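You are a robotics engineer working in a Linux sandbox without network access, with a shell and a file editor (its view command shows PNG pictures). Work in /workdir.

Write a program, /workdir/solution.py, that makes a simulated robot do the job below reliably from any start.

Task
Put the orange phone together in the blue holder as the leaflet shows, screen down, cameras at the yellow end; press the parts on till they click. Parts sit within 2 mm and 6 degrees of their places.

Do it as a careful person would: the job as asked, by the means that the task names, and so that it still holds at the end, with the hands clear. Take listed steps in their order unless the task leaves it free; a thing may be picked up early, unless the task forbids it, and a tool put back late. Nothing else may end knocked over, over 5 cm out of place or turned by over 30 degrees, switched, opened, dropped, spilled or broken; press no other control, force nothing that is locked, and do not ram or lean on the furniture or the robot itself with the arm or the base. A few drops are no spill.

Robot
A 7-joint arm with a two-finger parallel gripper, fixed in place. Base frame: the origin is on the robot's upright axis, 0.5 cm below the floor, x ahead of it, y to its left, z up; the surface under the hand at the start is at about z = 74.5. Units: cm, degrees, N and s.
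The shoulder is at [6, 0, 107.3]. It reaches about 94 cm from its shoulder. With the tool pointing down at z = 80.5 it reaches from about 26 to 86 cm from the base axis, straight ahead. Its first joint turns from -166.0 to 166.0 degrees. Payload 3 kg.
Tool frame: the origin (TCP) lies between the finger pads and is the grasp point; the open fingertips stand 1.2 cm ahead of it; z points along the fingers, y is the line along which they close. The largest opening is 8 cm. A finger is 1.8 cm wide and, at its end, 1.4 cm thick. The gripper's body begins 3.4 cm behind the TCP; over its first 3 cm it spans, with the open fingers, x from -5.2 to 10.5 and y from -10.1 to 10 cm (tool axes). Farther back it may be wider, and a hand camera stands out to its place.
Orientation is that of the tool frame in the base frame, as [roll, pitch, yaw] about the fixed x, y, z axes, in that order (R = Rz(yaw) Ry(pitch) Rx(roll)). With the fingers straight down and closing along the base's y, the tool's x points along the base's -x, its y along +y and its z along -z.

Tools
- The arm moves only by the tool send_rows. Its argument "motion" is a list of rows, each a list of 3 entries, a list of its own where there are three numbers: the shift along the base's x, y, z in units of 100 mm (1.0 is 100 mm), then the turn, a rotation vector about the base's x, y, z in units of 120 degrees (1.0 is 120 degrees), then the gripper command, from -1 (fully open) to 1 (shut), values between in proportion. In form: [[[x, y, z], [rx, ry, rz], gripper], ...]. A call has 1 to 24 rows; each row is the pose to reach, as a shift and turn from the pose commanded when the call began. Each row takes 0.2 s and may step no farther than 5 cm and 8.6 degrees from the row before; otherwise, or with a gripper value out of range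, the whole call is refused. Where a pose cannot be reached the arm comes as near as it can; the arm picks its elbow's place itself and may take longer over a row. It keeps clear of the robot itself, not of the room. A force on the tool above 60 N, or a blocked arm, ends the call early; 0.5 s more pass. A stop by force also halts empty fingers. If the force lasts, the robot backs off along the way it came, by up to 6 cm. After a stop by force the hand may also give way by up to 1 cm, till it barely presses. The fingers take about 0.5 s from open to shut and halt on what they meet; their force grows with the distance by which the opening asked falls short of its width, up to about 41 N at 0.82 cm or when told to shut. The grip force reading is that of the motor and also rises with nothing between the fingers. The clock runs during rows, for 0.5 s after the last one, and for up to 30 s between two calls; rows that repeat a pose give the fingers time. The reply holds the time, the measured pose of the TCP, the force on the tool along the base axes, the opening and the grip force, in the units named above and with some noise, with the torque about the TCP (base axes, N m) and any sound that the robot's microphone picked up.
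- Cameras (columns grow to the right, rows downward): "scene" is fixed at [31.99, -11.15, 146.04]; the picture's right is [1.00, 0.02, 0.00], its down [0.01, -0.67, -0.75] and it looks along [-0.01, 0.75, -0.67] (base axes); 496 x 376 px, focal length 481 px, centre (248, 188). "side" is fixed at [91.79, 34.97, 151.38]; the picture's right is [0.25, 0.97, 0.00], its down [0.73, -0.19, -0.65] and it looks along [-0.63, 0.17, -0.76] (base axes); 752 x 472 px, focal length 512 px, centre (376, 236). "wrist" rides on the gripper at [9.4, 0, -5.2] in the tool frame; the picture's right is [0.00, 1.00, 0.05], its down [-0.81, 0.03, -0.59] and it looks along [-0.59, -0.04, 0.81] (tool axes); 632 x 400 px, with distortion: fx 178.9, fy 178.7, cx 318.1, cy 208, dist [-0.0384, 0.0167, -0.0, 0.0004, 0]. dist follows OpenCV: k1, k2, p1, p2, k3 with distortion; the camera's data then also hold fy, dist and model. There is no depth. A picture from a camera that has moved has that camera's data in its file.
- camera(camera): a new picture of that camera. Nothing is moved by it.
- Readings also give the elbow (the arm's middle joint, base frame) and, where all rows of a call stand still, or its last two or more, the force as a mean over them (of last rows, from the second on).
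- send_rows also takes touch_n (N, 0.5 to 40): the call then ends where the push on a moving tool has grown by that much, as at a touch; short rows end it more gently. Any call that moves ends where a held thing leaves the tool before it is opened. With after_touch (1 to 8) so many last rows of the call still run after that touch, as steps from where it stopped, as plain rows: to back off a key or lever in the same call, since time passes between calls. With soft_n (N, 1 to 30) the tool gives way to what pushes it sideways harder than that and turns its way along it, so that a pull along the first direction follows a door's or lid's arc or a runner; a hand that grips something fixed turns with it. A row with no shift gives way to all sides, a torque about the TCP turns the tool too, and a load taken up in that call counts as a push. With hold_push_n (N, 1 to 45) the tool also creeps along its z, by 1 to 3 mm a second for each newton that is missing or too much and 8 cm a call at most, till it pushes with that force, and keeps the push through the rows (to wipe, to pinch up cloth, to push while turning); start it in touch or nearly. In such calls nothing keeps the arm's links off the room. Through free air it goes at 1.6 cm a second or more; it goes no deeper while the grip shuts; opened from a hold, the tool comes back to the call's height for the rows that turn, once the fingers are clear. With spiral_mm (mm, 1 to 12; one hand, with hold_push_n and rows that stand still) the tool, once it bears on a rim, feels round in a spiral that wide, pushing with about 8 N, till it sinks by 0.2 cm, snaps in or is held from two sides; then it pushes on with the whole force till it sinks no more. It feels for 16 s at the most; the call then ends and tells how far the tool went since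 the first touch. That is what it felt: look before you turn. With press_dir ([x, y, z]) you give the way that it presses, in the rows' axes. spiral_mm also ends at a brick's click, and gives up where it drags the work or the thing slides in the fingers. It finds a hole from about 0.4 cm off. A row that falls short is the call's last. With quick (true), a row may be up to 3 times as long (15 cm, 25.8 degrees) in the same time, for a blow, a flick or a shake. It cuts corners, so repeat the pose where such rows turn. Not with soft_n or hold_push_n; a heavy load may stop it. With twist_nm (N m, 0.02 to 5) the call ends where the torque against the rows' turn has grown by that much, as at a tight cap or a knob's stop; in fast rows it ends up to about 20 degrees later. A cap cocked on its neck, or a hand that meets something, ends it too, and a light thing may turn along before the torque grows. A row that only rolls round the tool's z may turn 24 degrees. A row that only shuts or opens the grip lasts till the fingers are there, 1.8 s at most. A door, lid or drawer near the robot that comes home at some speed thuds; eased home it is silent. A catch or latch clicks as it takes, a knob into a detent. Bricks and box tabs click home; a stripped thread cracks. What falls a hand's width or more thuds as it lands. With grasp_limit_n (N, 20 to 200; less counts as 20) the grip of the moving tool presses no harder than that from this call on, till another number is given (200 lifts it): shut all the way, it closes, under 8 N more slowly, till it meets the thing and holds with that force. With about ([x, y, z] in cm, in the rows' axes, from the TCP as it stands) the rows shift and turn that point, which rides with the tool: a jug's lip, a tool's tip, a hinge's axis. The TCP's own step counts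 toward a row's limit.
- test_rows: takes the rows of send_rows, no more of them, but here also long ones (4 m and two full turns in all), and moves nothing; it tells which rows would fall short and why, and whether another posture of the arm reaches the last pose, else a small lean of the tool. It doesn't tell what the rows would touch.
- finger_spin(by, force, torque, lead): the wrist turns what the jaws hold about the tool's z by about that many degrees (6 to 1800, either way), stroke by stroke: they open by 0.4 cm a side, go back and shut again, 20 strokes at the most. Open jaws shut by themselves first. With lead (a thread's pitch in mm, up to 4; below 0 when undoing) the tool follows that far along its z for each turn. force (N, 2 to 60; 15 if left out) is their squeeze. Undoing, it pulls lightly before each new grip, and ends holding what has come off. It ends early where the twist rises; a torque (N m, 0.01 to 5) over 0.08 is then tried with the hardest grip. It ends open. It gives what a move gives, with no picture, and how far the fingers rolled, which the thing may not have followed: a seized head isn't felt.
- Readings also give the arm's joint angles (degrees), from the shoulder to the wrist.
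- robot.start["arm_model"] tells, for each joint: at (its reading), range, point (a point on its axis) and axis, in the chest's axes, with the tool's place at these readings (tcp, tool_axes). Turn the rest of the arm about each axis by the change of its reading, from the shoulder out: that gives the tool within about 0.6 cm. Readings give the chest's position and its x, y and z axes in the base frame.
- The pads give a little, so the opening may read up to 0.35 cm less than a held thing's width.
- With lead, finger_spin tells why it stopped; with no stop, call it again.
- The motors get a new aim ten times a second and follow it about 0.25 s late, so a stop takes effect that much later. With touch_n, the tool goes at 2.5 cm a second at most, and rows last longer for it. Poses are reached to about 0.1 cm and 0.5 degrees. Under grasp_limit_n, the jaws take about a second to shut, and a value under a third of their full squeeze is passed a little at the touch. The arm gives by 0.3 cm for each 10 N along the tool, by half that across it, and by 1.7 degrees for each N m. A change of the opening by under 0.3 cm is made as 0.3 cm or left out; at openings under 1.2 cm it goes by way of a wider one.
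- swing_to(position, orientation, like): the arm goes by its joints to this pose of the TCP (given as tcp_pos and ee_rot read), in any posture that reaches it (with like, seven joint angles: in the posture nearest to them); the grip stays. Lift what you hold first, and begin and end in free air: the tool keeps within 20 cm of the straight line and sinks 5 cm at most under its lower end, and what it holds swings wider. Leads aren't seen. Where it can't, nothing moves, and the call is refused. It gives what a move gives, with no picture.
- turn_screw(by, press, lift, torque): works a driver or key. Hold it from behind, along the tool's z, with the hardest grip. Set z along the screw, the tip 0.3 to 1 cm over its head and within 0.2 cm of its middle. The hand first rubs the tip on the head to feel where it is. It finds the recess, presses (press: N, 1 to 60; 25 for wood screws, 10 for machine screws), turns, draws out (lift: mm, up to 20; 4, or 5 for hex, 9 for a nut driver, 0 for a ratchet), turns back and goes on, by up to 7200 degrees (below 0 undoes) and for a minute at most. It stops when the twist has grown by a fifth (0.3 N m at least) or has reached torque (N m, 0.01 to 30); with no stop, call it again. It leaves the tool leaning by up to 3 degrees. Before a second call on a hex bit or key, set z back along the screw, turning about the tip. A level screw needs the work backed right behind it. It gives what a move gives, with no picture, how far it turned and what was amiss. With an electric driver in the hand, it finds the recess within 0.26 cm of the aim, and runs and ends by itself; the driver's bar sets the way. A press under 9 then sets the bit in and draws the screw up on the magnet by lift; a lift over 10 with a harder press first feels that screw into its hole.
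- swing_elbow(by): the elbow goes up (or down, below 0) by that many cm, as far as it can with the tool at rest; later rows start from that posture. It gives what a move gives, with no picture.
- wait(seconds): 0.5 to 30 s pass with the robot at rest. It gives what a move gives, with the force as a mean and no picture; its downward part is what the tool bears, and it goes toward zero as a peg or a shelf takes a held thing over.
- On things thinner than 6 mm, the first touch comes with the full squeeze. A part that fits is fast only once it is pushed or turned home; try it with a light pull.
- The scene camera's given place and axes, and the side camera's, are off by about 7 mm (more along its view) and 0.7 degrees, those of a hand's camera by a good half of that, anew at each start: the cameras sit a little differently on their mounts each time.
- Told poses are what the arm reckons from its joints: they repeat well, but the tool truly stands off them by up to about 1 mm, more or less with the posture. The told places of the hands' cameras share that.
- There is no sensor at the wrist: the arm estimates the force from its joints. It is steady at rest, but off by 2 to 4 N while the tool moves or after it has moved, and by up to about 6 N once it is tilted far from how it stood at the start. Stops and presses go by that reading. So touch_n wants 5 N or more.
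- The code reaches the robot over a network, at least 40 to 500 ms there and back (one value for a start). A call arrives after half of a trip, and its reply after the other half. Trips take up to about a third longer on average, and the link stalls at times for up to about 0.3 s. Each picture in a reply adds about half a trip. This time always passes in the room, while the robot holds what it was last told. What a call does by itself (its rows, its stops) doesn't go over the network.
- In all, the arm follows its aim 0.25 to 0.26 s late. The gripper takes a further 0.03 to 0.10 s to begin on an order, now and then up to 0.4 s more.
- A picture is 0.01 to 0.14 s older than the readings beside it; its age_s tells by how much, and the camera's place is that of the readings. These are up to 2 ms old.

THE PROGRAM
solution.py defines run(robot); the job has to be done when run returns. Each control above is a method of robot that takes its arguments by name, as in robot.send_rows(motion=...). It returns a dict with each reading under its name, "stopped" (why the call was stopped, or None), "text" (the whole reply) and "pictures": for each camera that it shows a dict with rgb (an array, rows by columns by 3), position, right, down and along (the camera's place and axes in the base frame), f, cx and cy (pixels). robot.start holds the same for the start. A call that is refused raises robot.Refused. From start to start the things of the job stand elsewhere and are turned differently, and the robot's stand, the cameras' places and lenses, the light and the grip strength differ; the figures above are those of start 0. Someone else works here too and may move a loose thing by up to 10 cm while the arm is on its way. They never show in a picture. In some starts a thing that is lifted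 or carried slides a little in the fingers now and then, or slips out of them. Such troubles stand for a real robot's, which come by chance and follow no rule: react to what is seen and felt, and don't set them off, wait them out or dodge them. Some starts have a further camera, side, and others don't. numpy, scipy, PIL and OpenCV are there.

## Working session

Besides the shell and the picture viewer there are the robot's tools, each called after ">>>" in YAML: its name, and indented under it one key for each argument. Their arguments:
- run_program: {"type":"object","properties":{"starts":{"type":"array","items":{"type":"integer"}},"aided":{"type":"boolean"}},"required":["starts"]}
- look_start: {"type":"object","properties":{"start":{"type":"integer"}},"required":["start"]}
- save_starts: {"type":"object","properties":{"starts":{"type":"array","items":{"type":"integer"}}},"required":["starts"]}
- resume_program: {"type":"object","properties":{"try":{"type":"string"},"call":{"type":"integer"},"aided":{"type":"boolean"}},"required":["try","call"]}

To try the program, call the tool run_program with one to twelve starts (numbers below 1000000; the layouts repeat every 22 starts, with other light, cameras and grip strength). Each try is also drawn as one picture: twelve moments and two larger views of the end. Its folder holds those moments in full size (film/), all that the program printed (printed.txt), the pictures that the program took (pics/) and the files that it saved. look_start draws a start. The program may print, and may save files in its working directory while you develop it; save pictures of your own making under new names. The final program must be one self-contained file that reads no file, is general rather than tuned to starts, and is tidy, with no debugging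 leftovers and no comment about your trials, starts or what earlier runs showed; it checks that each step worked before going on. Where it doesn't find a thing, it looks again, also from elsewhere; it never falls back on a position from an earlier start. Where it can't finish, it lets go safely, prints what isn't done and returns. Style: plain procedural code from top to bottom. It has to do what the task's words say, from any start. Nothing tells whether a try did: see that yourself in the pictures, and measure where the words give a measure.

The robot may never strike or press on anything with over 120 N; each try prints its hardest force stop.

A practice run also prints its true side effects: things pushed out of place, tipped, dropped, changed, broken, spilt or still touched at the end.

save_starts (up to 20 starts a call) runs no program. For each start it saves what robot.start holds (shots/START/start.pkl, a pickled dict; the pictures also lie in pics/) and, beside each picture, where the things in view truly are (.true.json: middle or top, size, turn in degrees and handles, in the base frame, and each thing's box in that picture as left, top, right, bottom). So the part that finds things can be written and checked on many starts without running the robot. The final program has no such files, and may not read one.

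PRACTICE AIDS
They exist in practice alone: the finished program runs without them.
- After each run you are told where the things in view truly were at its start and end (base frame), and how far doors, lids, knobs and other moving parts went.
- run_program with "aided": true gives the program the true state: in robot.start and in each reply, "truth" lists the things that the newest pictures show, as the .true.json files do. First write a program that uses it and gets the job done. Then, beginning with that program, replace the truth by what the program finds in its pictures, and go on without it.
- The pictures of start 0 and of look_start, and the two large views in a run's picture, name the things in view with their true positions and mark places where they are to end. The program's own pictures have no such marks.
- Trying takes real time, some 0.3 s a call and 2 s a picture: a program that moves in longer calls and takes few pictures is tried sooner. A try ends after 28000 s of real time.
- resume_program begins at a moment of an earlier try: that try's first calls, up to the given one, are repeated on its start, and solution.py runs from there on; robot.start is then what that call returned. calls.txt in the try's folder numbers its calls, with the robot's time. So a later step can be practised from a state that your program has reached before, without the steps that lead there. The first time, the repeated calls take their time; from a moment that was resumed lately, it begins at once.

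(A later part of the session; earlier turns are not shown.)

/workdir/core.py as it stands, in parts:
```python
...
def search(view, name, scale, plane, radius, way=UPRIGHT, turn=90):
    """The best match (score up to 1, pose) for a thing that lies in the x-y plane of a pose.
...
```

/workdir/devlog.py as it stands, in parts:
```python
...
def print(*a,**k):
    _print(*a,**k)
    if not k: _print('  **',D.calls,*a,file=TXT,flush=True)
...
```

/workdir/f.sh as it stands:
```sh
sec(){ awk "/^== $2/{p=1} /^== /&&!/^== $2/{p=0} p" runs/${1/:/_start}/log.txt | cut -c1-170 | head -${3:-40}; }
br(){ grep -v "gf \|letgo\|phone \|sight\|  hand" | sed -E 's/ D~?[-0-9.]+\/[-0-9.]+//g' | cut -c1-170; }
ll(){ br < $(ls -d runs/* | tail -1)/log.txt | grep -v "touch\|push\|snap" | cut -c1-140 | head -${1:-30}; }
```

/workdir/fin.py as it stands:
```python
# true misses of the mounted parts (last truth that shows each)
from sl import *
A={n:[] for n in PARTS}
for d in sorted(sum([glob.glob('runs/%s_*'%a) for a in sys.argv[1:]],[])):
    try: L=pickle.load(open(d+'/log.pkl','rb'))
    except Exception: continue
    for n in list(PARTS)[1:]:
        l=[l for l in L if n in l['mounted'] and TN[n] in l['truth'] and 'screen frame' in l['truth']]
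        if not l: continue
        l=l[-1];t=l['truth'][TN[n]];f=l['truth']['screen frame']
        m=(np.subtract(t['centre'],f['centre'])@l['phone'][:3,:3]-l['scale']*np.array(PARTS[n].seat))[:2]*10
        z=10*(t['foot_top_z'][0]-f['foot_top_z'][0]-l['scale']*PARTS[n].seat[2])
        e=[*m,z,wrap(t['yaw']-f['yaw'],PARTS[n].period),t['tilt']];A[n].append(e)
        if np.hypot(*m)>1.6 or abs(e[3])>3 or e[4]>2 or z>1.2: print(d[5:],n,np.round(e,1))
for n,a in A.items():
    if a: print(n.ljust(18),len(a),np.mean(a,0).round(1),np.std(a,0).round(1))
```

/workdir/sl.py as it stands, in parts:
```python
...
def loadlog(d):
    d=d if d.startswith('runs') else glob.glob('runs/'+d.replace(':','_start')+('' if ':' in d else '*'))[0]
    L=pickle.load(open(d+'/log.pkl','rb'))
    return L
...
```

>>> run_program:
  starts: [4019,4020,4021,4022,4023,4024,4025,4026,4013]
  aided: true

```text
start 4019: the program ran to its end; ended at 1748 s after 1139 calls; force stops 0; side effects: none; picture: runs/081_start4019/film.png
truly, at the start (base frame, cm): screen frame middle [25.8, 69.5, 75.2], turned -29.0 degrees; orange flex strip middle [48.9, 47.9, 75.1], turned -33.0 degrees; green main board middle [46.8, 55.0, 74.9], turned 120.0 degrees; blue charge board middle [41.0, 46.9, 75.0], turned -23.0 degrees; black earpiece middle [56.3, 50.1, 75.0], turned -6.0 degrees; silver memory module middle [61.5, 47.0, 74.9], turned 171.0 degrees; copper heat spreader middle [65.9, 44.0, 74.9], turned 120.0 degrees; large black camera middle [53.3, 45.0, 75.0], turned -33.0 degrees; small gold camera middle [57.8, 42.1, 75.0], turned -33.0 degrees; round vibration motor middle [62.3, 39.2, 74.9], turned -33.0 degrees; white loudspeaker middle [50.1, 40.1, 75.0],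 turned -33.0 degrees; yellow-edged battery middle [22.2, 80.0, 75.1], turned -44.0 degrees; charging coil middle [17.1, 71.5, 75.0], turned -9.0 degrees; orange back shell middle [11.9, 81.7, 75.2], turned 148.0 degrees; lens cover middle [54.6, 37.5, 74.9], turned 136.0 degrees; round fingerprint reader middle [59.1, 34.3, 74.9], turned -33.0 degrees
truly, at the end (base frame, cm): screen frame middle [42.4, 69.1, 75.8], turned -46.0 degrees; orange flex strip middle [41.5, 68.3, 76.2], turned -46.0 degrees; green main board middle [45.5, 72.1, 76.0], turned -46.0 degrees; blue charge board middle [38.4, 65.3, 76.1], turned -46.0 degrees; silver memory module middle [46.2, 70.7, 76.3], turned 134.0 degrees; copper heat spreader middle [44.4, 72.6, 76.2], turned 134.0 degrees; white loudspeaker middle [39.3, 64.0, 76.3], turned -46.0 degrees; yellow-edged battery middle [41.6, 68.3, 76.2], turned -46.0 degrees; charging coil middle [41.6, 68.3, 76.4], turned -46.0 degrees; orange back shell middle [42.4, 69.1, 76.3], turned -46.0 degrees; lens cover middle [45.7, 73.7, 77.0], turned 134.0 degrees; round fingerprint reader middle [44.2, 70.9, 77.0], turned -23.0 degrees; leaflet middle [56.4, 87.4, 87.1], turned -62.0 degrees; housing parts rest middle [19.2, 76.2, 74.4], turned -34.0 degrees; module rest middle [52.9, 45.3, 73.9], turned -33.0 degrees
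flex strip: it lies beside its seat
flex strip: it is not in the fingers

start 4020: the program ran to its end; ended at 1457 s after 936 calls; force stops 0; side effects: none; picture: runs/081_start4020/film.png
truly, at the start (base frame, cm): screen frame middle [21.1, 69.1, 75.6], turned 174.0 degrees; orange flex strip middle [47.5, 46.1, 75.7], turned -45.0 degrees; green main board middle [45.5, 54.1, 75.6], turned -13.0 degrees; blue charge board middle [39.3, 47.8, 75.6], turned 115.0 degrees; black earpiece middle [55.6, 45.9, 75.6], turned -45.0 degrees; silver memory module middle [48.2, 37.8, 75.6], turned 139.0 degrees; copper heat spreader middle [63.8, 37.5, 75.5], turned -15.0 degrees; large black camera middle [51.7, 42.0, 75.7], turned -45.0 degrees; small gold camera middle [56.0, 37.7, 75.7], turned -45.0 degrees; round vibration motor middle [56.1, 29.6, 75.6], turned 132.0 degrees; white loudspeaker middle [59.5, 42.1, 75.6], turned 134.0 degrees; yellow-edged battery middle [9.8, 73.3, 75.5], turned 24.0 degrees; charging coil middle [10.9, 64.2, 75.4], turned -6.0 degrees; orange back shell middle [0.3, 69.3, 75.5], turned 8.0 degrees; lens cover middle [52.3, 33.6, 75.6], turned 101.0 degrees; round fingerprint reader middle [60.3, 33.4, 75.6], turned -27.0 degrees
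truly, at the end (base frame, cm): screen frame middle [35.8, 62.1, 76.1], turned -39.0 degrees; orange flex strip middle [35.1, 61.3, 76.4], turned -39.0 degrees; green main board middle [38.3, 65.2, 76.3], turned -39.0 degrees; blue charge board middle [32.6, 58.2, 76.4], turned -39.0 degrees; silver memory module middle [39.0, 64.0, 76.5], turned 141.0 degrees; copper heat spreader middle [37.2, 65.5, 76.5], turned -38.0 degrees; large black camera middle [37.8, 67.1, 76.6], turned -39.0 degrees; white loudspeaker middle [33.6, 57.1, 76.6], turned 141.0 degrees; yellow-edged battery middle [35.1, 61.3, 76.4], turned -38.0 degrees; charging coil middle [35.1, 61.3, 76.6], turned -39.0 degrees; orange back shell middle [35.8, 62.1, 76.5], turned -39.0 degrees; lens cover middle [38.3, 66.6, 77.2], turned 142.0 degrees; round fingerprint reader middle [37.3, 63.9, 77.2], turned -1.0 degrees; leaflet middle [49.4, 78.4, 86.5], turned -43.0 degrees; module rest middle [51.3, 42.4, 74.5], turned -45.0 degrees; housing parts rest middle [10.4, 69.2, 74.8], turned 4.0 degrees
re-pressed vibration motor 0 None

start 4021: the program ran to its end; ended at 1510 s after 967 calls; force stops 0; side effects: none; picture: runs/081_start4021/film.png
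truly, at the start (base frame, cm): screen frame middle [61.0, 24.2, 75.0], turned -108.0 degrees; orange flex strip middle [59.5, -6.3, 74.9], turned -151.0 degrees; green main board middle [66.9, -2.1, 74.7], turned 93.0 degrees; blue charge board middle [58.4, 1.8, 74.8], turned -119.0 degrees; black earpiece middle [62.6, -13.9, 74.7], turned 66.0 degrees; silver memory module middle [52.0, -8.7, 74.7], turned -130.0 degrees; copper heat spreader middle [58.0, -24.1, 74.7], turned -115.0 degrees; large black camera middle [57.6, -11.3, 74.8], turned -115.0 degrees; small gold camera middle [55.2, -16.5, 74.8], turned -115.0 degrees; round vibration motor middle [52.6, -21.2, 74.7], turned 68.0 degrees; white loudspeaker middle [60.2, -19.2, 74.8], turned 60.0 degrees; yellow-edged battery middle [68.0, 34.1, 74.9], turned 71.0 degrees; charging coil middle [59.5, 35.5, 74.8], turned -99.0 degrees; orange back shell middle [66.9, 44.8, 75.0], turned 81.0 degrees; lens cover middle [50.2, -13.7, 74.7], turned 96.0 degrees; round fingerprint reader middle [47.5, -19.2, 74.7], turned 61.0 degrees
truly, at the end (base frame, cm): screen frame middle [68.2, 9.1, 75.6], turned -99.0 degrees; orange flex strip middle [67.1, 9.3, 76.0], turned -99.0 degrees; green main board middle [72.4, 8.4, 75.8], turned -99.0 degrees; blue charge board middle [62.9, 9.9, 75.9], turned -99.0 degrees; silver memory module middle [71.7, 7.1, 76.1], turned -99.0 degrees; copper heat spreader middle [72.1, 9.6, 76.0], turned -99.0 degrees; large black camera middle [73.9, 9.9, 76.2], turned -99.0 degrees; small gold camera middle [73.7, 8.4, 76.2], turned -98.0 degrees; white loudspeaker middle [62.4, 8.4, 76.1], turned 81.0 degrees; yellow-edged battery middle [67.1, 9.3, 76.0], turned -99.0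 degrees; charging coil middle [67.1, 9.3, 76.2], turned -99.0 degrees; orange back shell middle [68.2, 9.1, 76.1], turned -98.0 degrees; lens cover middle [73.8, 9.2, 76.8], turned 82.0 degrees; round fingerprint reader middle [70.7, 8.7, 76.7], turned 71.0 degrees; leaflet middle [91.8, 13.8, 85.6], turned -87.0 degrees; module rest middle [57.8, -10.8, 73.8], turned -115.0 degrees
small camera: it is not in the fingers
re-pressed back shell 0 None

start 4022: the program ran to its end; ended at 1705 s after 990 calls; force stops 0; side effects: none; picture: runs/081_start4022/film.png
truly, at the start (base frame, cm): screen frame middle [15.4, 70.0, 75.9], turned -14.0 degrees; orange flex strip middle [39.8, 47.2, 75.7], turned 122.0 degrees; green main board middle [39.7, 56.8, 75.5], turned -36.0 degrees; blue charge board middle [32.9, 48.6, 75.7], turned 134.0 degrees; black earpiece middle [49.4, 50.0, 75.6], turned -37.0 degrees; silver memory module middle [53.5, 46.5, 75.5], turned 108.0 degrees; copper heat spreader middle [58.9, 43.5, 75.5], turned 129.0 degrees; large black camera middle [45.7, 44.9, 75.7], turned 150.0 degrees; small gold camera middle [50.4, 41.8, 75.7], turned -37.0 degrees; round vibration motor middle [51.4, 33.2, 75.6], turned -34.0 degrees; white loudspeaker middle [42.8, 40.6, 75.6], turned -60.0 degrees; yellow-edged battery middle [7.0, 76.9, 75.8], turned -179.0 degrees; charging coil middle [3.9, 67.6, 75.7], turned 6.0 degrees; orange back shell middle [-5.7, 72.9, 75.9], turned -30.0 degrees; lens cover middle [47.1, 37.0, 75.6], turned -1.0 degrees; round fingerprint reader middle [55.0, 38.4, 75.6], turned -48.0 degrees
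truly, at the end (base frame, cm): screen frame middle [26.9, 64.3, 76.5], turned -33.0 degrees; orange flex strip middle [26.3, 63.4, 76.9], turned 148.0 degrees; green main board middle [29.3, 68.0, 76.7], turned -33.0 degrees; blue charge board middle [23.9, 59.7, 76.8], turned -32.0 degrees; black earpiece middle [31.4, 68.2, 77.0], turned -32.0 degrees; silver memory module middle [30.2, 66.8, 77.0], turned 146.0 degrees; copper heat spreader middle [28.1, 68.2, 76.9], turned 147.0 degrees; large black camera middle [28.5, 70.0, 77.1], turned 147.0 degrees; small gold camera middle [29.8, 69.2, 77.1], turned -33.0 degrees; round vibration motor middle [22.5, 60.3, 77.0], turned -20.0 degrees; white loudspeaker middle [25.1, 58.6, 77.1], turned -32.0 degrees; yellow-edged battery middle [26.3, 63.4, 76.9], turned -33.0 degrees; charging coil middle [26.3, 63.4, 77.1], turned -32.0 degrees; orange back shell middle [26.9, 64.3, 77.0], turned -33.0 degrees; lens cover middle [29.1, 69.6, 77.7], turned -33.0 degrees; round fingerprint reader middle [28.3, 66.5, 77.7], turned -21.0 degrees
small camera: it is not in the fingers

start 4023: the program ran to its end; ended at 1353 s after 939 calls; force stops 1, the hardest at 68 N; side effects: none; picture: runs/081_start4023/film.png
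truly, at the start (base frame, cm): screen frame middle [55.0, 51.9, 76.0], turned -18.0 degrees; orange flex strip middle [54.8, 12.2, 76.0], turned -83.0 degrees; green main board middle [57.6, 19.9, 75.8], turned -44.0 degrees; blue charge board middle [49.6, 17.2, 75.9], turned 98.0 degrees; black earpiece middle [62.3, 8.8, 75.9], turned -85.0 degrees; silver memory module middle [64.0, 3.4, 75.8], turned 130.0 degrees; copper heat spreader middle [65.5, -1.1, 75.8], turned 90.0 degrees; large black camera middle [60.4, -3.3, 75.9], turned -49.0 degrees; small gold camera middle [58.5, 1.9, 75.9], turned -73.0 degrees; round vibration motor middle [57.0, 6.9, 75.9], turned -96.0 degrees; white loudspeaker middle [51.5, 5.5, 75.9], turned -73.0 degrees; yellow-edged battery middle [51.1, 60.4, 75.9], turned -39.0 degrees; charging coil middle [44.7, 54.0, 75.8], turned -37.0 degrees; orange back shell middle [41.1, 64.0, 75.9], turned 158.0 degrees; lens cover middle [53.0, 0.1, 75.8], turned 115.0 degrees; round fingerprint reader middle [54.8, -5.0, 75.8], turned -72.0 degrees
truly, at the end (base frame, cm): screen frame middle [61.8, 35.3, 76.5], turned -75.0 degrees; orange flex strip middle [60.8, 35.1, 76.8], turned -75.0 degrees; green main board middle [65.6, 36.3, 76.7], turned -75.0 degrees; blue charge board middle [57.0, 34.1, 76.8], turned -75.0 degrees; silver memory module middle [65.5, 34.9, 76.9], turned 105.0 degrees; copper heat spreader middle [64.9, 37.2, 76.9], turned 104.0 degrees; white loudspeaker middle [57.1, 32.6, 77.0], turned -75.0 degrees; yellow-edged battery middle [60.8, 35.1, 76.8], turned -76.0 degrees; charging coil middle [60.8, 35.1, 77.0], turned -76.0 degrees; orange back shell middle [61.8, 35.3, 76.9], turned -76.0 degrees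; lens cover middle [66.5, 37.5, 77.6], turned 105.0 degrees; round fingerprint reader middle [64.0, 35.9, 77.5], turned -48.0 degrees; leaflet middle [82.7, 46.3, 88.2], turned -73.0 degrees; housing parts rest middle [47.9, 57.7, 75.2], turned -43.0 degrees; module rest middle [56.7, 7.7, 74.9], turned -73.0 degrees
earpiece: it is not in the fingers

start 4024: the program ran to its end; ended at 1507 s after 954 calls; force stops 0; side effects: none; picture: runs/081_start4024/film.png
truly, at the start (base frame, cm): screen frame middle [14.2, 68.2, 76.0], turned 143.0 degrees; orange flex strip middle [38.1, 47.5, 75.8], turned -27.0 degrees; green main board middle [34.0, 55.2, 75.7], turned 5.0 degrees; blue charge board middle [29.8, 46.6, 75.8], turned 165.0 degrees; black earpiece middle [46.2, 49.9, 75.7], turned 158.0 degrees; silver memory module middle [51.8, 47.1, 75.7], turned 172.0 degrees; copper heat spreader middle [57.2, 44.3, 75.6], turned 144.0 degrees; large black camera middle [48.9, 41.7, 75.8], turned -34.0 degrees; small gold camera middle [43.6, 45.1, 75.8], turned 151.0 degrees; round vibration motor middle [54.4, 39.2, 75.7], turned -27.0 degrees; white loudspeaker middle [40.3, 39.2, 75.7], turned 176.0 degrees; yellow-edged battery middle [6.9, 79.2, 75.9], turned -35.0 degrees; charging coil middle [0.5, 70.8, 75.8], turned 154.0 degrees; orange back shell middle [-6.3, 80.1, 76.0], turned -52.0 degrees; lens cover middle [46.7, 36.5, 75.7], turned 173.0 degrees; round fingerprint reader middle [51.7, 33.9, 75.7], turned -32.0 degrees
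truly, at the end (base frame, cm): screen frame middle [26.1, 66.8, 76.7], turned -36.0 degrees; orange flex strip middle [25.4, 65.9, 77.0], turned -36.0 degrees; green main board middle [28.8, 70.5, 76.8], turned -36.0 degrees; blue charge board middle [22.7, 62.2, 77.0], turned -36.0 degrees; black earpiece middle [31.0, 70.5, 77.2], turned 144.0 degrees; silver memory module middle [29.7, 69.2, 77.1], turned 145.0 degrees; copper heat spreader middle [27.5, 70.8, 77.1], turned 144.0 degrees; large black camera middle [28.0, 72.6, 77.3], turned -36.0 degrees; small gold camera middle [29.4, 71.7, 77.3], turned 144.0 degrees; round vibration motor middle [21.2, 62.9, 77.2], turned -2.0 degrees; white loudspeaker middle [23.9, 61.0, 77.2], turned 144.0 degrees; yellow-edged battery middle [25.4, 65.9, 77.0], turned -36.0 degrees; charging coil middle [25.4, 65.9, 77.2], turned 145.0 degrees; orange back shell middle [26.1, 66.8, 77.1], turned -36.0 degrees; lens cover middle [28.7, 72.2, 77.9], turned 144.0 degrees; round fingerprint reader middle [27.7, 69.0, 77.9], turned -21.0 degrees

start 4025: the program ran to its end; ended at 1706 s after 965 calls; force stops 0; side effects: none; picture: runs/081_start4025/film.png
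truly, at the start (base frame, cm): screen frame middle [40.6, 56.5, 76.4], turned -43.0 degrees; orange flex strip middle [61.0, 28.7, 76.4], turned -60.0 degrees; green main board middle [62.0, 37.6, 76.2], turned 127.0 degrees; blue charge board middle [53.3, 32.0, 76.3], turned -83.0 degrees; black earpiece middle [68.9, 26.9, 76.3], turned 123.0 degrees; silver memory module middle [64.5, 10.2, 76.2], turned 39.0 degrees; copper heat spreader middle [74.7, 16.3, 76.2], turned 97.0 degrees; large black camera middle [70.0, 13.5, 76.3], turned -78.0 degrees; small gold camera middle [66.7, 18.6, 76.3], turned -60.0 degrees; round vibration motor middle [64.2, 23.8, 76.3], turned -69.0 degrees; white loudspeaker middle [58.9, 20.5, 76.3], turned -90.0 degrees; yellow-edged battery middle [44.5, 67.5, 76.3], turned -85.0 degrees; charging coil middle [35.4, 64.0, 76.2], turned -61.0 degrees; orange back shell middle [35.6, 75.5, 76.3], turned 109.0 degrees; lens cover middle [61.1, 15.5, 76.3], turned -44.0 degrees; round fingerprint reader middle [72.0, 21.6, 76.2], turned 137.0 degrees
truly, at the end (base frame, cm): screen frame middle [57.5, 47.9, 77.0], turned -56.0 degrees; orange flex strip middle [56.5, 47.3, 77.4], turned -56.0 degrees; green main board middle [61.1, 50.4, 77.2], turned -56.0 degrees; blue charge board middle [52.9, 44.8, 77.3], turned -56.0 degrees; black earpiece middle [63.1, 49.6, 77.5], turned 124.0 degrees; silver memory module middle [61.5, 48.9, 77.5], turned 123.0 degrees; copper heat spreader middle [60.1, 51.0, 77.4], turned 124.0 degrees; large black camera middle [61.2, 52.5, 77.6], turned -56.0 degrees; small gold camera middle [62.1, 51.2, 77.6], turned -56.0 degrees; round vibration motor middle [51.8, 46.0, 77.5], turned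 -60.0 degrees; white loudspeaker middle [53.6, 43.4, 77.5], turned -56.0 degrees; yellow-edged battery middle [56.5, 47.3, 77.3], turned -57.0 degrees; charging coil middle [56.5, 47.3, 77.6], turned -56.0 degrees; orange back shell middle [57.5, 47.9, 77.5], turned -56.0 degrees; lens cover middle [61.6, 51.9, 78.2], turned -56.0 degrees; round fingerprint reader middle [59.6, 49.4, 78.2], turned 159.0 degrees

start 4026: the program ran to its end; ended at 8740 s after 4917 calls; force stops 0; side effects: ph rest r was pushed out of place; picture: runs/081_start4026/film.png
truly, at the start (base frame, cm): screen frame middle [27.0, 75.8, 76.6], turned 157.0 degrees; orange flex strip middle [51.1, 50.2, 76.4], turned -69.0 degrees; green main board middle [53.8, 58.1, 76.2], turned 125.0 degrees; blue charge board middle [44.6, 54.4, 76.4], turned 123.0 degrees; black earpiece middle [58.2, 47.9, 76.3], turned -71.0 degrees; silver memory module middle [48.0, 43.3, 76.2], turned 104.0 degrees; copper heat spreader middle [62.0, 37.6, 76.2], turned 129.0 degrees; large black camera middle [55.1, 40.1, 76.4], turned -81.0 degrees; small gold camera middle [52.8, 45.0, 76.4], turned 104.0 degrees; round vibration motor middle [56.9, 35.4, 76.3], turned -69.0 degrees; white loudspeaker middle [60.6, 42.1, 76.3], turned -63.0 degrees; yellow-edged battery middle [16.3, 82.6, 76.5], turned 158.0 degrees; charging coil middle [13.9, 73.4, 76.4], turned -13.0 degrees; orange back shell middle [5.0, 79.5, 76.6], turned 176.0 degrees; lens cover middle [49.6, 37.8, 76.3], turned 98.0 degrees; round fingerprint reader middle [51.5, 33.2, 76.3], turned -69.0 degrees
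truly, at the end (base frame, cm): screen frame middle [36.2, 66.1, 77.3], turned -37.0 degrees; orange flex strip middle [35.5, 65.1, 77.6], turned -37.0 degrees; green main board middle [38.9, 69.7, 77.4], turned -37.0 degrees; black earpiece middle [41.0, 69.7, 77.8], turned -37.0 degrees; copper heat spreader middle [37.6, 70.0, 77.7], turned 144.0 degrees; large black camera middle [38.2, 71.8, 77.8], turned -37.0 degrees; small gold camera middle [39.5, 70.8, 77.8], turned 145.0 degrees; round vibration motor middle [31.3, 62.3, 77.7], turned -91.0 degrees; white loudspeaker middle [33.9, 60.4, 77.8], turned -37.0 degrees; yellow-edged battery middle [35.5, 65.2, 77.6], turned -37.0 degrees; charging coil middle [35.5, 65.2, 77.8], turned -37.0 degrees; orange back shell middle [36.2, 66.1, 77.7], turned -36.0 degrees; lens cover middle [19.6, 48.1, 76.3], turned 135.0 degrees; round fingerprint reader middle [26.5, 64.6, 74.7], turned 133.0 degrees; module rest middle [16.7, 56.3, 75.3], turned -31.0 degrees; housing parts rest middle [16.0, 79.2, 75.8], turned -16.0 degrees
vibration motor: it did not click
vibration motor: it is not in the fingers
fingerprint reader: it is not in the fingers
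fingerprint reader: the fingers met something beside it
fingerprint reader: the fingers met something beside it
fingerprint reader: it is not in the fingers
fingerprint reader: the fingers met something beside it
fingerprint reader: the fingers met something beside it
fingerprint reader: the fingers met something beside it
fingerprint reader: the fingers met something beside it
fingerprint reader: the fingers met something beside it
fingerprint reader: the fingers met something beside it
fingerprint reader: the fingers met something beside it
fingerprint reader: the fingers met something beside it
fingerprint reader: the fingers met something beside it
fingerprint reader: it is not in the fingers
fingerprint reader: the fingers met something beside it
fingerprint reader: the fingers met something beside it
fingerprint reader: the fingers met something beside it
fingerprint reader: the fingers met something beside it
fingerprint reader: the fingers met something beside it
fingerprint reader: the fingers met something beside it
fingerprint reader: the fingers met something beside it
fingerprint reader: the fingers met something beside it
fingerprint reader: the fingers met something beside it
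Not done: the fingerprint reader could not be put in. Parts not in the phone: fingerprint reader, lens cover.

start 4013: the program ran to its end; ended at 1705 s after 1038 calls; force stops 1, the hardest at 60 N; side effects: none; picture: runs/081_start4013/film.png
truly, at the start (base frame, cm): screen frame middle [15.0, 69.7, 75.6], turned 138.0 degrees; orange flex strip middle [43.8, 57.9, 75.4], turned -40.0 degrees; green main board middle [42.1, 65.3, 75.2], turned 144.0 degrees; blue charge board middle [36.6, 59.1, 75.3], turned 144.0 degrees; black earpiece middle [51.3, 58.7, 75.3], turned -40.0 degrees; silver memory module middle [44.5, 50.6, 75.2], turned 131.0 degrees; copper heat spreader middle [59.6, 51.8, 75.2], turned -40.0 degrees; large black camera middle [47.8, 54.6, 75.4], turned -40.0 degrees; small gold camera middle [52.0, 51.1, 75.4], turned -40.0 degrees; round vibration motor middle [56.1, 47.3, 75.3], turned -11.0 degrees; white loudspeaker middle [55.4, 54.8, 75.3], turned 145.0 degrees; yellow-edged battery middle [9.7, 78.3, 75.5], turned -33.0 degrees; charging coil middle [3.7, 70.7, 75.4], turned 146.0 degrees; orange back shell middle [-1.8, 82.1, 75.5], turned -24.0 degrees; lens cover middle [48.7, 46.7, 75.3], turned 122.0 degrees; round fingerprint reader middle [52.6, 43.2, 75.2], turned 146.0 degrees
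truly, at the end (base frame, cm): screen frame middle [30.6, 70.6, 76.2], turned -38.0 degrees; orange flex strip middle [29.8, 69.7, 76.6], turned -39.0 degrees; green main board middle [33.4, 74.2, 76.4], turned -38.0 degrees; blue charge board middle [27.0, 66.1, 76.5], turned -38.0 degrees; silver memory module middle [34.2, 72.9, 76.7], turned 142.0 degrees; copper heat spreader middle [32.1, 74.5, 76.6], turned -37.0 degrees; large black camera middle [32.7, 76.3, 76.8], turned -39.0 degrees; white loudspeaker middle [28.1, 64.9, 76.8], turned 142.0 degrees; yellow-edged battery middle [29.8, 69.7, 76.6], turned -38.0 degrees; charging coil middle [29.8, 69.7, 76.8], turned 142.0 degrees; orange back shell middle [30.6, 70.6, 76.7], turned -38.0 degrees; lens cover middle [33.3, 75.9, 77.4], turned 142.0 degrees; round fingerprint reader middle [32.2, 72.8, 77.4], turned 172.0 degrees; leaflet middle [51.4, 83.1, 86.0], turned -34.0 degrees; module rest middle [45.8, 52.1, 74.2], turned -31.0 degrees; housing parts rest middle [6.8, 74.8, 74.7], turned -35.0 degrees
```

```bash
cd /workdir; python fin.py 081 | head -3; . ./f.sh; sec 081:4026 "fingerprint" 150 | br | cut -c1-150 | head -70
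```

```text
charge board       9 [-0.4 -0.1 -0.2  0.   0. ] [0.5 0.3 0.3 0.5 0. ]
main board         9 [ 0.2 -0.2 -0.2  0.   0. ] [0.5 0.3 0.3 0.  0. ]
flex strip         9 [-0.1 -0.3 -0.2  0.   0. ] [0.5 0.2 0.3 0.5 0. ]
== fingerprint reader call 1286 t 2550.9 q3 38.3
  loc 182  U0.09/0.13 x0.25/0.22 y0.24/0.21 U~0.54/0.39 (50.60 36.47 79.66) 25.6 tilt 36   T[26.5, 64.7] 134/146 z[74.3, 75.8]
  loc 184  U0.25/0.16 x-0.07/-0.10 y0.06/0.03 U~0.90/0.68 (57.83 41.61 74.93) 0.3 tilt 9   T[26.5, 64.7] 134/146 z[74.3, 75.8]
  loc 185  U0.37/0.29 x0.12/0.08 y0.35/0.32 U~0.51/0.33 (58.17 41.62 75.52) 49.4 tilt 87   T[26.5, 64.7] 134/146 z[74.3, 75.8]
  loc 187  U0.31/0.29 x0.21/0.18 y0.22/0.17 U~0.37/0.30 (57.81 41.62 75.02) -0.5 tilt 12   T[26.5, 64.7] 134/146 z[74.3, 75.8]
  loc 189  U0.34/0.30 x0.66/0.63 y0.59/0.56 U~0.57/0.52 (49.23 41.06 75.25) 118.6 tilt 90   T[26.5, 64.7] 134/146 z[74.3, 75.8]
  loc 190  U0.11/0.29 x0.41/0.38 y0.40/0.37 U~0.57/0.51 (50.11 43.02 74.82) -1.9 tilt 20   T[26.5, 64.7] 134/146 z[74.3, 75.8]
  loc 191  U0.53/0.38 x0.50/0.47 y0.42/0.38 U~0.36/0.35 (50.19 42.62 76.04) 0.0 tilt 0   T[26.5, 64.7] 134/146 z[74.3, 75.8]
  loc 193  U0.46/0.36 x0.49/0.60 y0.49/0.61 U~0.33/0.27 (51.57 42.15 76.05) -152.0 tilt 90   T[26.5, 64.7] 134/146 z[74.3, 75.8]
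  loc 194  U0.31/0.35 x0.53/0.50 y0.68/0.65 U~0.69/0.48 (49.65 40.33 75.25) 28.4 tilt 90   T[26.5, 64.7] 134/146 z[74.3, 75.8]
  loc 195  U0.22/0.38 x0.53/0.50 y0.52/0.49 U~0.34/0.37 (49.33 40.23 76.01) 118.3 tilt 90   T[26.5, 64.7] 134/146 z[74.3, 75.8]
  loc 197  U-0.13/0.04 x0.32/0.28 y0.34/0.31 U~0.91/0.66 (57.67 41.54 74.75) 10.1 tilt 13   T[26.5, 64.7] 134/146 z[74.3, 75.8]
  loc 198  U0.43/0.37 x0.23/0.20 y0.24/0.21 U~0.77/0.54 (58.41 42.04 75.36) 21.8 tilt 61   T[26.5, 64.7] 134/146 z[74.3, 75.8]
  loc 199  U0.48/0.38 x0.25/0.20 y0.28/0.23 U~0.50/0.38 (57.89 41.61 75.52) -55.4 tilt 93   T[26.5, 64.7] 134/146 z[74.3, 75.8]
  loc 201  U0.33/0.21 x0.54/0.51 y0.49/0.46 U~0.60/0.40 (48.09 54.64 75.32) 11.1 tilt 52   T[26.5, 64.7] 134/146 z[74.3, 75.8]
  loc 203  U0.13/0.12 x0.16/0.24 y0.12/0.18 U~0.20/0.13 (55.63 34.08 75.34) 7.6 tilt 52   T[26.5, 64.7] 134/146 z[74.3, 75.8]
  loc 205  U0.37/0.32 x0.10/0.07 y0.09/0.06 U~0.78/0.56 (57.89 50.19 75.89) 12.5 tilt 37   T[26.5, 64.7] 134/146 z[74.3, 75.8]
  loc 206  U0.51/0.36 x0.08/0.05 y0.10/0.07 U~0.83/0.62 (58.49 49.83 75.28) 3.7 tilt 47   T[26.5, 64.7] 134/146 z[74.3, 75.8]
  take 1388 off 1.4 0.6 3.0 open 1.14/1.48 lean 14 wrist 55
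  ** 1394 fingerprint reader: it is not in the fingers
  loc 208  U0.33/0.27 x0.40/0.51 y0.40/0.52 U~0.55/0.41 (31.08 48.79 75.52) -39.9 tilt 94   T[26.5, 64.7] 134/146 z[74.3, 75.8]
  loc 210  U0.20/0.22 x0.21/0.18 y0.21/0.18 U~0.92/0.68 (26.68 65.07 75.06) -7.9 tilt 32   T[26.5, 64.7] 134/146 z[74.3, 75.8]
  loc 211  U0.33/0.45 x0.28/0.23 y0.28/0.21 U~0.91/0.65 (26.58 65.06 75.26) -12.4 tilt 54   T[26.5, 64.7] 134/146 z[74.3, 75.8]
  take 1424 off 0.1 0.5 14.6 open 1.83/1.48 lean 11 wrist 2
  ** 1428 fingerprint reader: the fingers met something beside it
  loc 213  U0.38/0.45 x0.50/0.48 y0.51/0.48 U~0.86/0.67 (26.51 64.80 74.75) 3.0 tilt 15   T[26.5, 64.8] 136/145 z[74.3, 75.8]
  take 1452 off 0.1 -0.4 12.4 open 1.81/1.48 lean 24 wrist 22
  ** 1456 fingerprint reader: the fingers met something beside it
  loc 215  U0.56/0.46 x0.44/0.41 y0.05/0.02 U~0.79/0.62 (26.66 64.91 75.09) -6.0 tilt 42   T[26.5, 64.8] 136/145 z[74.3, 75.8]
  take 1482 off -0.2 -0.1 1.4 open 0.21/1.48 lean 15 wrist 40
  ** 1486 fingerprint reader: it is not in the fingers
  loc 217  U0.29/0.43 x0.40/0.33 y0.39/0.32 U~0.70/0.51 (26.57 64.62 74.91) 0.0 tilt 180   T[26.5, 64.6] 133/180 z[74.5, 74.9]
  SHOVE 1500 (26.57 64.62 74.91) 0.0 -> (19.62 65.48 74.91) 0.0  1/5:12.4 2/2:-25.4 2/1:-32.3 5/1:-32.5 0/3:-32.1 -1/3:10.9
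  loc 219  U-0.17/0.01 x0.40/0.37 y0.31/0.28 U~-0.23/0.04 (20.33 66.35 75.25) 164.2 tilt 90   T[26.5, 64.6] 133/180 z[74.5, 74.9]
  loc 221  U0.03/0.11 x0.52/0.45 y0.47/0.44 U~0.57/0.38 (17.33 60.85 75.44) 22.5 tilt 64   T[26.5, 64.6] 133/180 z[74.5, 74.9]
  loc 223  U0.21/0.39 x0.33/0.30 y0.37/0.34 U~0.91/0.69 (26.57 64.66 74.80) -0.9 tilt 19   T[26.5, 64.6] 133/180 z[74.5, 74.9]
  take 1533 off -0.5 0.7 13.5 open 1.85/1.48 lean 16 wrist 199
  ** 1537 fingerprint reader: the fingers met something beside it
  loc 225  U0.22/0.36 x0.38/0.35 y0.39/0.36 U~0.79/0.60 (26.55 64.61 74.81) 0.5 tilt 22   T[26.5, 64.6] 133/180 z[74.5, 74.9]
  take 1563 off -0.1 0.9 11.2 open 1.82/1.48 lean 22 wrist 200
  ** 1567 fingerprint reader: the fingers met something beside it
  loc 227  U0.16/0.30 x0.40/0.33 y0.40/0.33 U~0.72/0.55 (26.56 64.49 74.83) 1.4 tilt 26   T[26.5, 64.6] 133/180 z[74.5, 74.9]
  loc 228  U0.06/0.32 x0.30/0.26 y0.39/0.35 U~0.65/0.55 (26.54 64.51 74.89) 5.2 tilt 24   T[26.5, 64.6] 133/180 z[74.5, 74.9]
  loc 229  U0.04/0.32 x0.33/0.34 y0.38/0.35 U~0.62/0.56 (26.52 64.48 74.82) 4.6 tilt 19   T[26.5, 64.6] 133/180 z[74.5, 74.9]
  loc 231  U0.39/0.25 x0.53/0.41 y0.51/0.40 U~0.73/0.41 (18.71 60.18 75.42) -12.4 tilt 61   T[26.5, 64.6] 133/180 z[74.5, 74.9]
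  loc 233  U0.27/0.25 x0.38/0.34 y0.41/0.38 U~0.76/0.65 (26.55 64.73 74.75) 2.5 tilt 15   T[26.5, 64.6] 133/180 z[74.5, 74.9]
  loc 234  U0.16/0.35 x0.30/0.27 y0.29/0.25 U~0.63/0.56 (26.53 64.54 74.82) 4.2 tilt 23   T[26.5, 64.6] 133/180 z[74.5, 74.9]
  loc 235  U0.17/0.37 x0.32/0.29 y0.39/0.32 U~0.68/0.58 (26.62 64.60 74.73) 1.2 tilt 17   T[26.5, 64.6] 133/180 z[74.5, 74.9]
  loc 237  U0.02/0.14 x0.18/0.15 y0.16/0.13 U~0.67/0.54 (26.54 64.51 74.79) 10.4 tilt 17   T[26.5, 64.6] 133/180 z[74.5, 74.9]
  loc 238  U0.12/0.36 x0.37/0.32 y0.39/0.36 U~0.71/0.60 (26.57 64.62 74.87) 8.1 tilt 21   T[26.5, 64.6] 133/180 z[74.5, 74.9]
  loc 239  U0.18/0.38 x0.38/0.35 y0.41/0.39 U~0.75/0.60 (26.55 64.63 74.81) 9.6 tilt 18   T[26.5, 64.6] 133/180 z[74.5, 74.9]
  loc 241  U0.06/0.32 x0.42/0.38 y0.55/0.52 U~0.69/0.57 (26.57 64.56 74.81) 3.1 tilt 23   T[26.5, 64.6] 133/180 z[74.5, 74.9]
  loc 242  U0.12/0.33 x0.27/0.24 y0.36/0.33 U~0.70/0.59 (26.56 64.61 74.81) 1.5 tilt 21   T[26.5, 64.6] 133/180 z[74.5, 74.9]
  loc 243  U0.19/0.38 x0.40/0.37 y0.41/0.37 U~0.69/0.60 (26.58 64.67 74.75) 0.6 tilt 16   T[26.5, 64.6] 133/180 z[74.5, 74.9]
  loc 245  U0.39/0.26 x0.54/0.57 y0.53/0.55 U~0.46/0.32 (20.77 51.36 75.96) -130.2 tilt 90   T[26.5, 64.6] 133/180 z[74.5, 74.9]
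  loc 246  U0.43/0.28 x0.53/0.41 y0.48/0.38 U~0.66/0.42 (20.18 52.84 75.42) 15.6 tilt 61   T[26.5, 64.6] 133/180 z[74.5, 74.9]
  loc 248  U0.23/0.23 x0.28/0.32 y0.27/0.31 U~0.31/0.24 (35.55 71.40 77.20) 12.9 tilt 51   T[26.5, 64.6] 133/180 z[74.5, 74.9]
  loc 250  U-0.16/0.02 x0.37/0.34 y0.39/0.35 U~0.34/0.26 (30.16 81.79 75.96) 77.3 tilt 90   T[26.5, 64.6] 133/180 z[74.5, 74.9]
  loc 252  U0.29/0.21 x0.47/0.44 y0.44/0.41 U~0.43/0.33 (13.33 71.61 75.90) 164.9 tilt 90   T[26.5, 64.6] 133/180 z[74.5, 74.9]
  loc 254  U0.11/0.21 x0.40/0.44 y0.11/0.08 U~0.37/0.33 (38.62 73.38 76.13) 53.8 tilt 90   T[26.5, 64.6] 133/180 z[74.5, 74.9]
  loc 256  U0.45/0.29 x0.53/0.39 y0.45/0.42 U~0.39/0.29 (18.53 57.64 75.69) 48.8 tilt 90   T[26.5, 64.6] 133/180 z[74.5, 74.9]
  loc 258  U0.30/0.21 x0.54/0.51 y0.54/0.51 U~0.44/0.31 (14.80 71.21 75.98) 165.4 tilt 90   T[26.5, 64.6] 133/180 z[74.5, 74.9]
  loc 259  U0.40/0.27 x0.36/0.33 y0.45/0.42 U~0.55/0.39 (14.45 71.30 77.98) -20.5 tilt 92   T[26.5, 64.6] 133/180 z[74.5, 74.9]
  loc 261  U0.36/0.23 x0.38/0.35 y0.49/0.46 U~0.68/0.40 (17.18 60.59 75.49) 25.5 tilt 71   T[26.5, 64.6] 133/180 z[74.5, 74.9]
  loc 263  U0.24/0.24 x0.17/0.14 y0.44/0.41 U~-0.16/0.05 (43.59 69.49 76.21) 51.7 tilt 90   T[26.5, 64.6] 133/180 z[74.5, 74.9]
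  loc 265  U0.35/0.25 x0.64/0.51 y0.39/0.52 U~0.38/0.33 (18.81 49.18 76.01) -131.2 tilt 90   T[26.5, 64.6] 133/180 z[74.5, 74.9]
  loc 266  U0.46/0.29 x0.57/0.45 y0.39/0.32 U~0.54/0.39 (18.89 49.08 76.04) -131.3 tilt 90   T[26.5, 64.6] 133/180 z[74.5, 74.9]
  loc 268  U0.27/0.28 x0.22/0.19 y0.12/0.09 U~0.35/0.30 (35.14 65.39 79.50) -17.6 tilt 63   T[26.5, 64.6] 133/180 z[74.5, 74.9]
  loc 270  U0.37/0.27 x0.46/0.31 y0.47/0.32 U~0.69/0.43 (16.16 79.68 77.48) -21.7 tilt 105   T[26.5, 64.6] 133/180 z[74.5, 74.9]
  loc 272  U-0.10/0.09 x0.07/0.04 y0.04/0.01 U~-0.43/-0.01 (34.19 57.49 75.18) -0.7 tilt 164   T[26.5, 64.6] 133/180 z[74.5, 74.9]
```

View /workdir/runs/081_start4026/film.png

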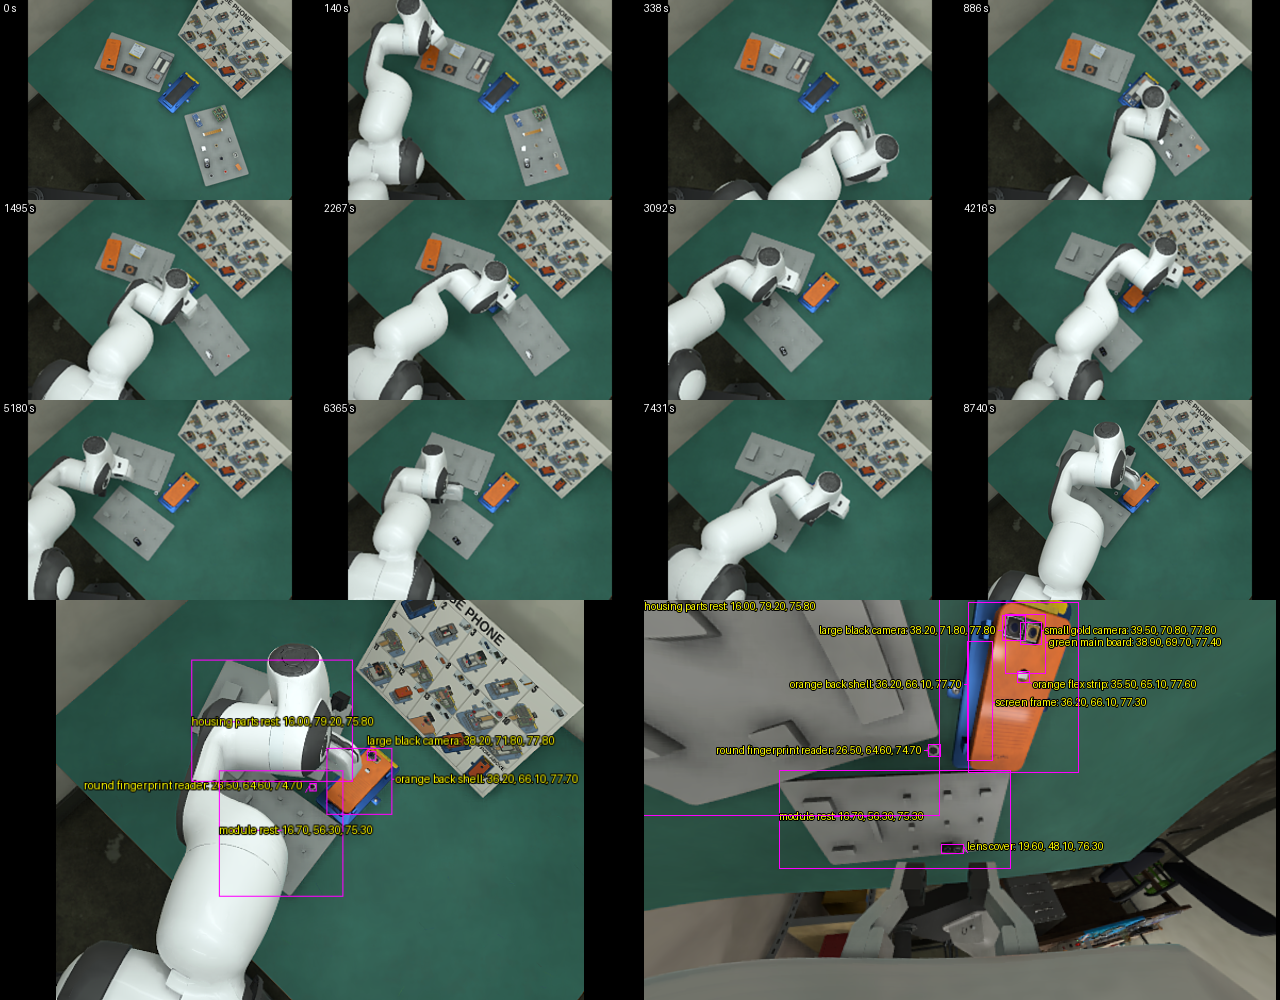

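```bash
cd /workdir && cat > t71.py <<'E'
from sl import *
L=loadlog(sys.argv[1]);last={}
for i,l in enumerate(L):
    o=''
    for n,t in l['truth'].items():
        if re.search(sys.argv[2],n):
            c=np.array(t['centre'])
            if n not in last or np.linalg.norm(c-last[n])>0.4: o+=' | %s %s %.0f'%(n,c,t['yaw']);last[n]=c
    if o: print(i,l['tag'],l['call'],o)
E
python t71.py 081:4026 "rest|lens|finger"; grep -n "SWING\|^==\|FORCE\|thud" runs/081_start4026/log.txt | cut -c1-220 | head -40
```

```text
0 c holder 28  | lens cover [49.6 37.8 76.3] 98 | round fingerprint reader [51.5 33.2 76.3] -69
48 p main board 254  | lens cover [50.  38.9 76.3] 95 | round fingerprint reader [51.7 34.2 76.3] -71
50 p main board 272  | lens cover [49.2 42.3 76.3] 104 | round fingerprint reader [51.6 38.  76.3] -62
52 p main board 289  | lens cover [50.9 43.6 76.3] 112 | round fingerprint reader [53.8 39.7 76.3] -55
54 p main board 307  | lens cover [50.3 41.3 76.3] 118 | round fingerprint reader [53.7 37.7 76.3] -49
105 p vibration motor 751  | round fingerprint reader [30.9 48.9 74.7] 113
107 h vibration motor 766  | round fingerprint reader [31.3 62.3 79. ] 107
108 p vibration motor 779  | round fingerprint reader [31.3 62.2 77.8] 110
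122 p vibration motor 856  | round fingerprint reader [30.7 62.4 77.8] 109
162 p vibration motor 1035  | round fingerprint reader [29.9 63.6 77.6] 100
181 p fingerprint reader 1290  | round fingerprint reader [26.5 64.7 75.1] 134
207 p fingerprint reader 1398  | lens cover [24.2 39.7 76.3] 126
216 p fingerprint reader 1490  | round fingerprint reader [26.5 64.6 74.7] 133
549 p fingerprint reader 2727  | lens cover [21.4 43.2 76.3] 135
750 p fingerprint reader 3533  | lens cover [21.  43.5 76.3] 135
814 p fingerprint reader 3753  | lens cover [19.5 45.7 76.3] 140
1006 p fingerprint reader 4451  | lens cover [19.6 48.1 76.3] 135
1:  SWING 1 (47.37 10.54 102.11) -180.0 [14.0, -17.2, 0.3, 145.2, 0.1, 52.0, 14.3] [62.9, -4.8, 4.1, 131.8, 0.1, 52.9, 0.1]
22:== screen frame call 140 t 358.0 q3 30.9
32:== charge board call 192 t 472.5 q3 28.0
44:== main board call 231 t 554.2 q3 25.7
68:== flex strip call 342 t 935.7 q3 27.3
82:== earpiece call 397 t 1024.8 q3 13.4
97:== memory module call 454 t 1114.8 q3 11.7
110:== heat spreader call 506 t 1196.2 q3 14.7
123:== large camera call 552 t 1269.4 q3 8.2
137:== small camera call 601 t 1346.7 q3 15.1
154:== loudspeaker call 660 t 1435.3 q3 11.0
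171:== vibration motor call 714 t 1522.6 q3 7.2
264:== battery call 1060 t 2113.3 q3 33.3
285:== charging coil call 1163 t 2319.3 q3 33.7
297:== back shell call 1208 t 2390.4 q3 27.0
315:== fingerprint reader call 1286 t 2550.9 q3 38.3
```

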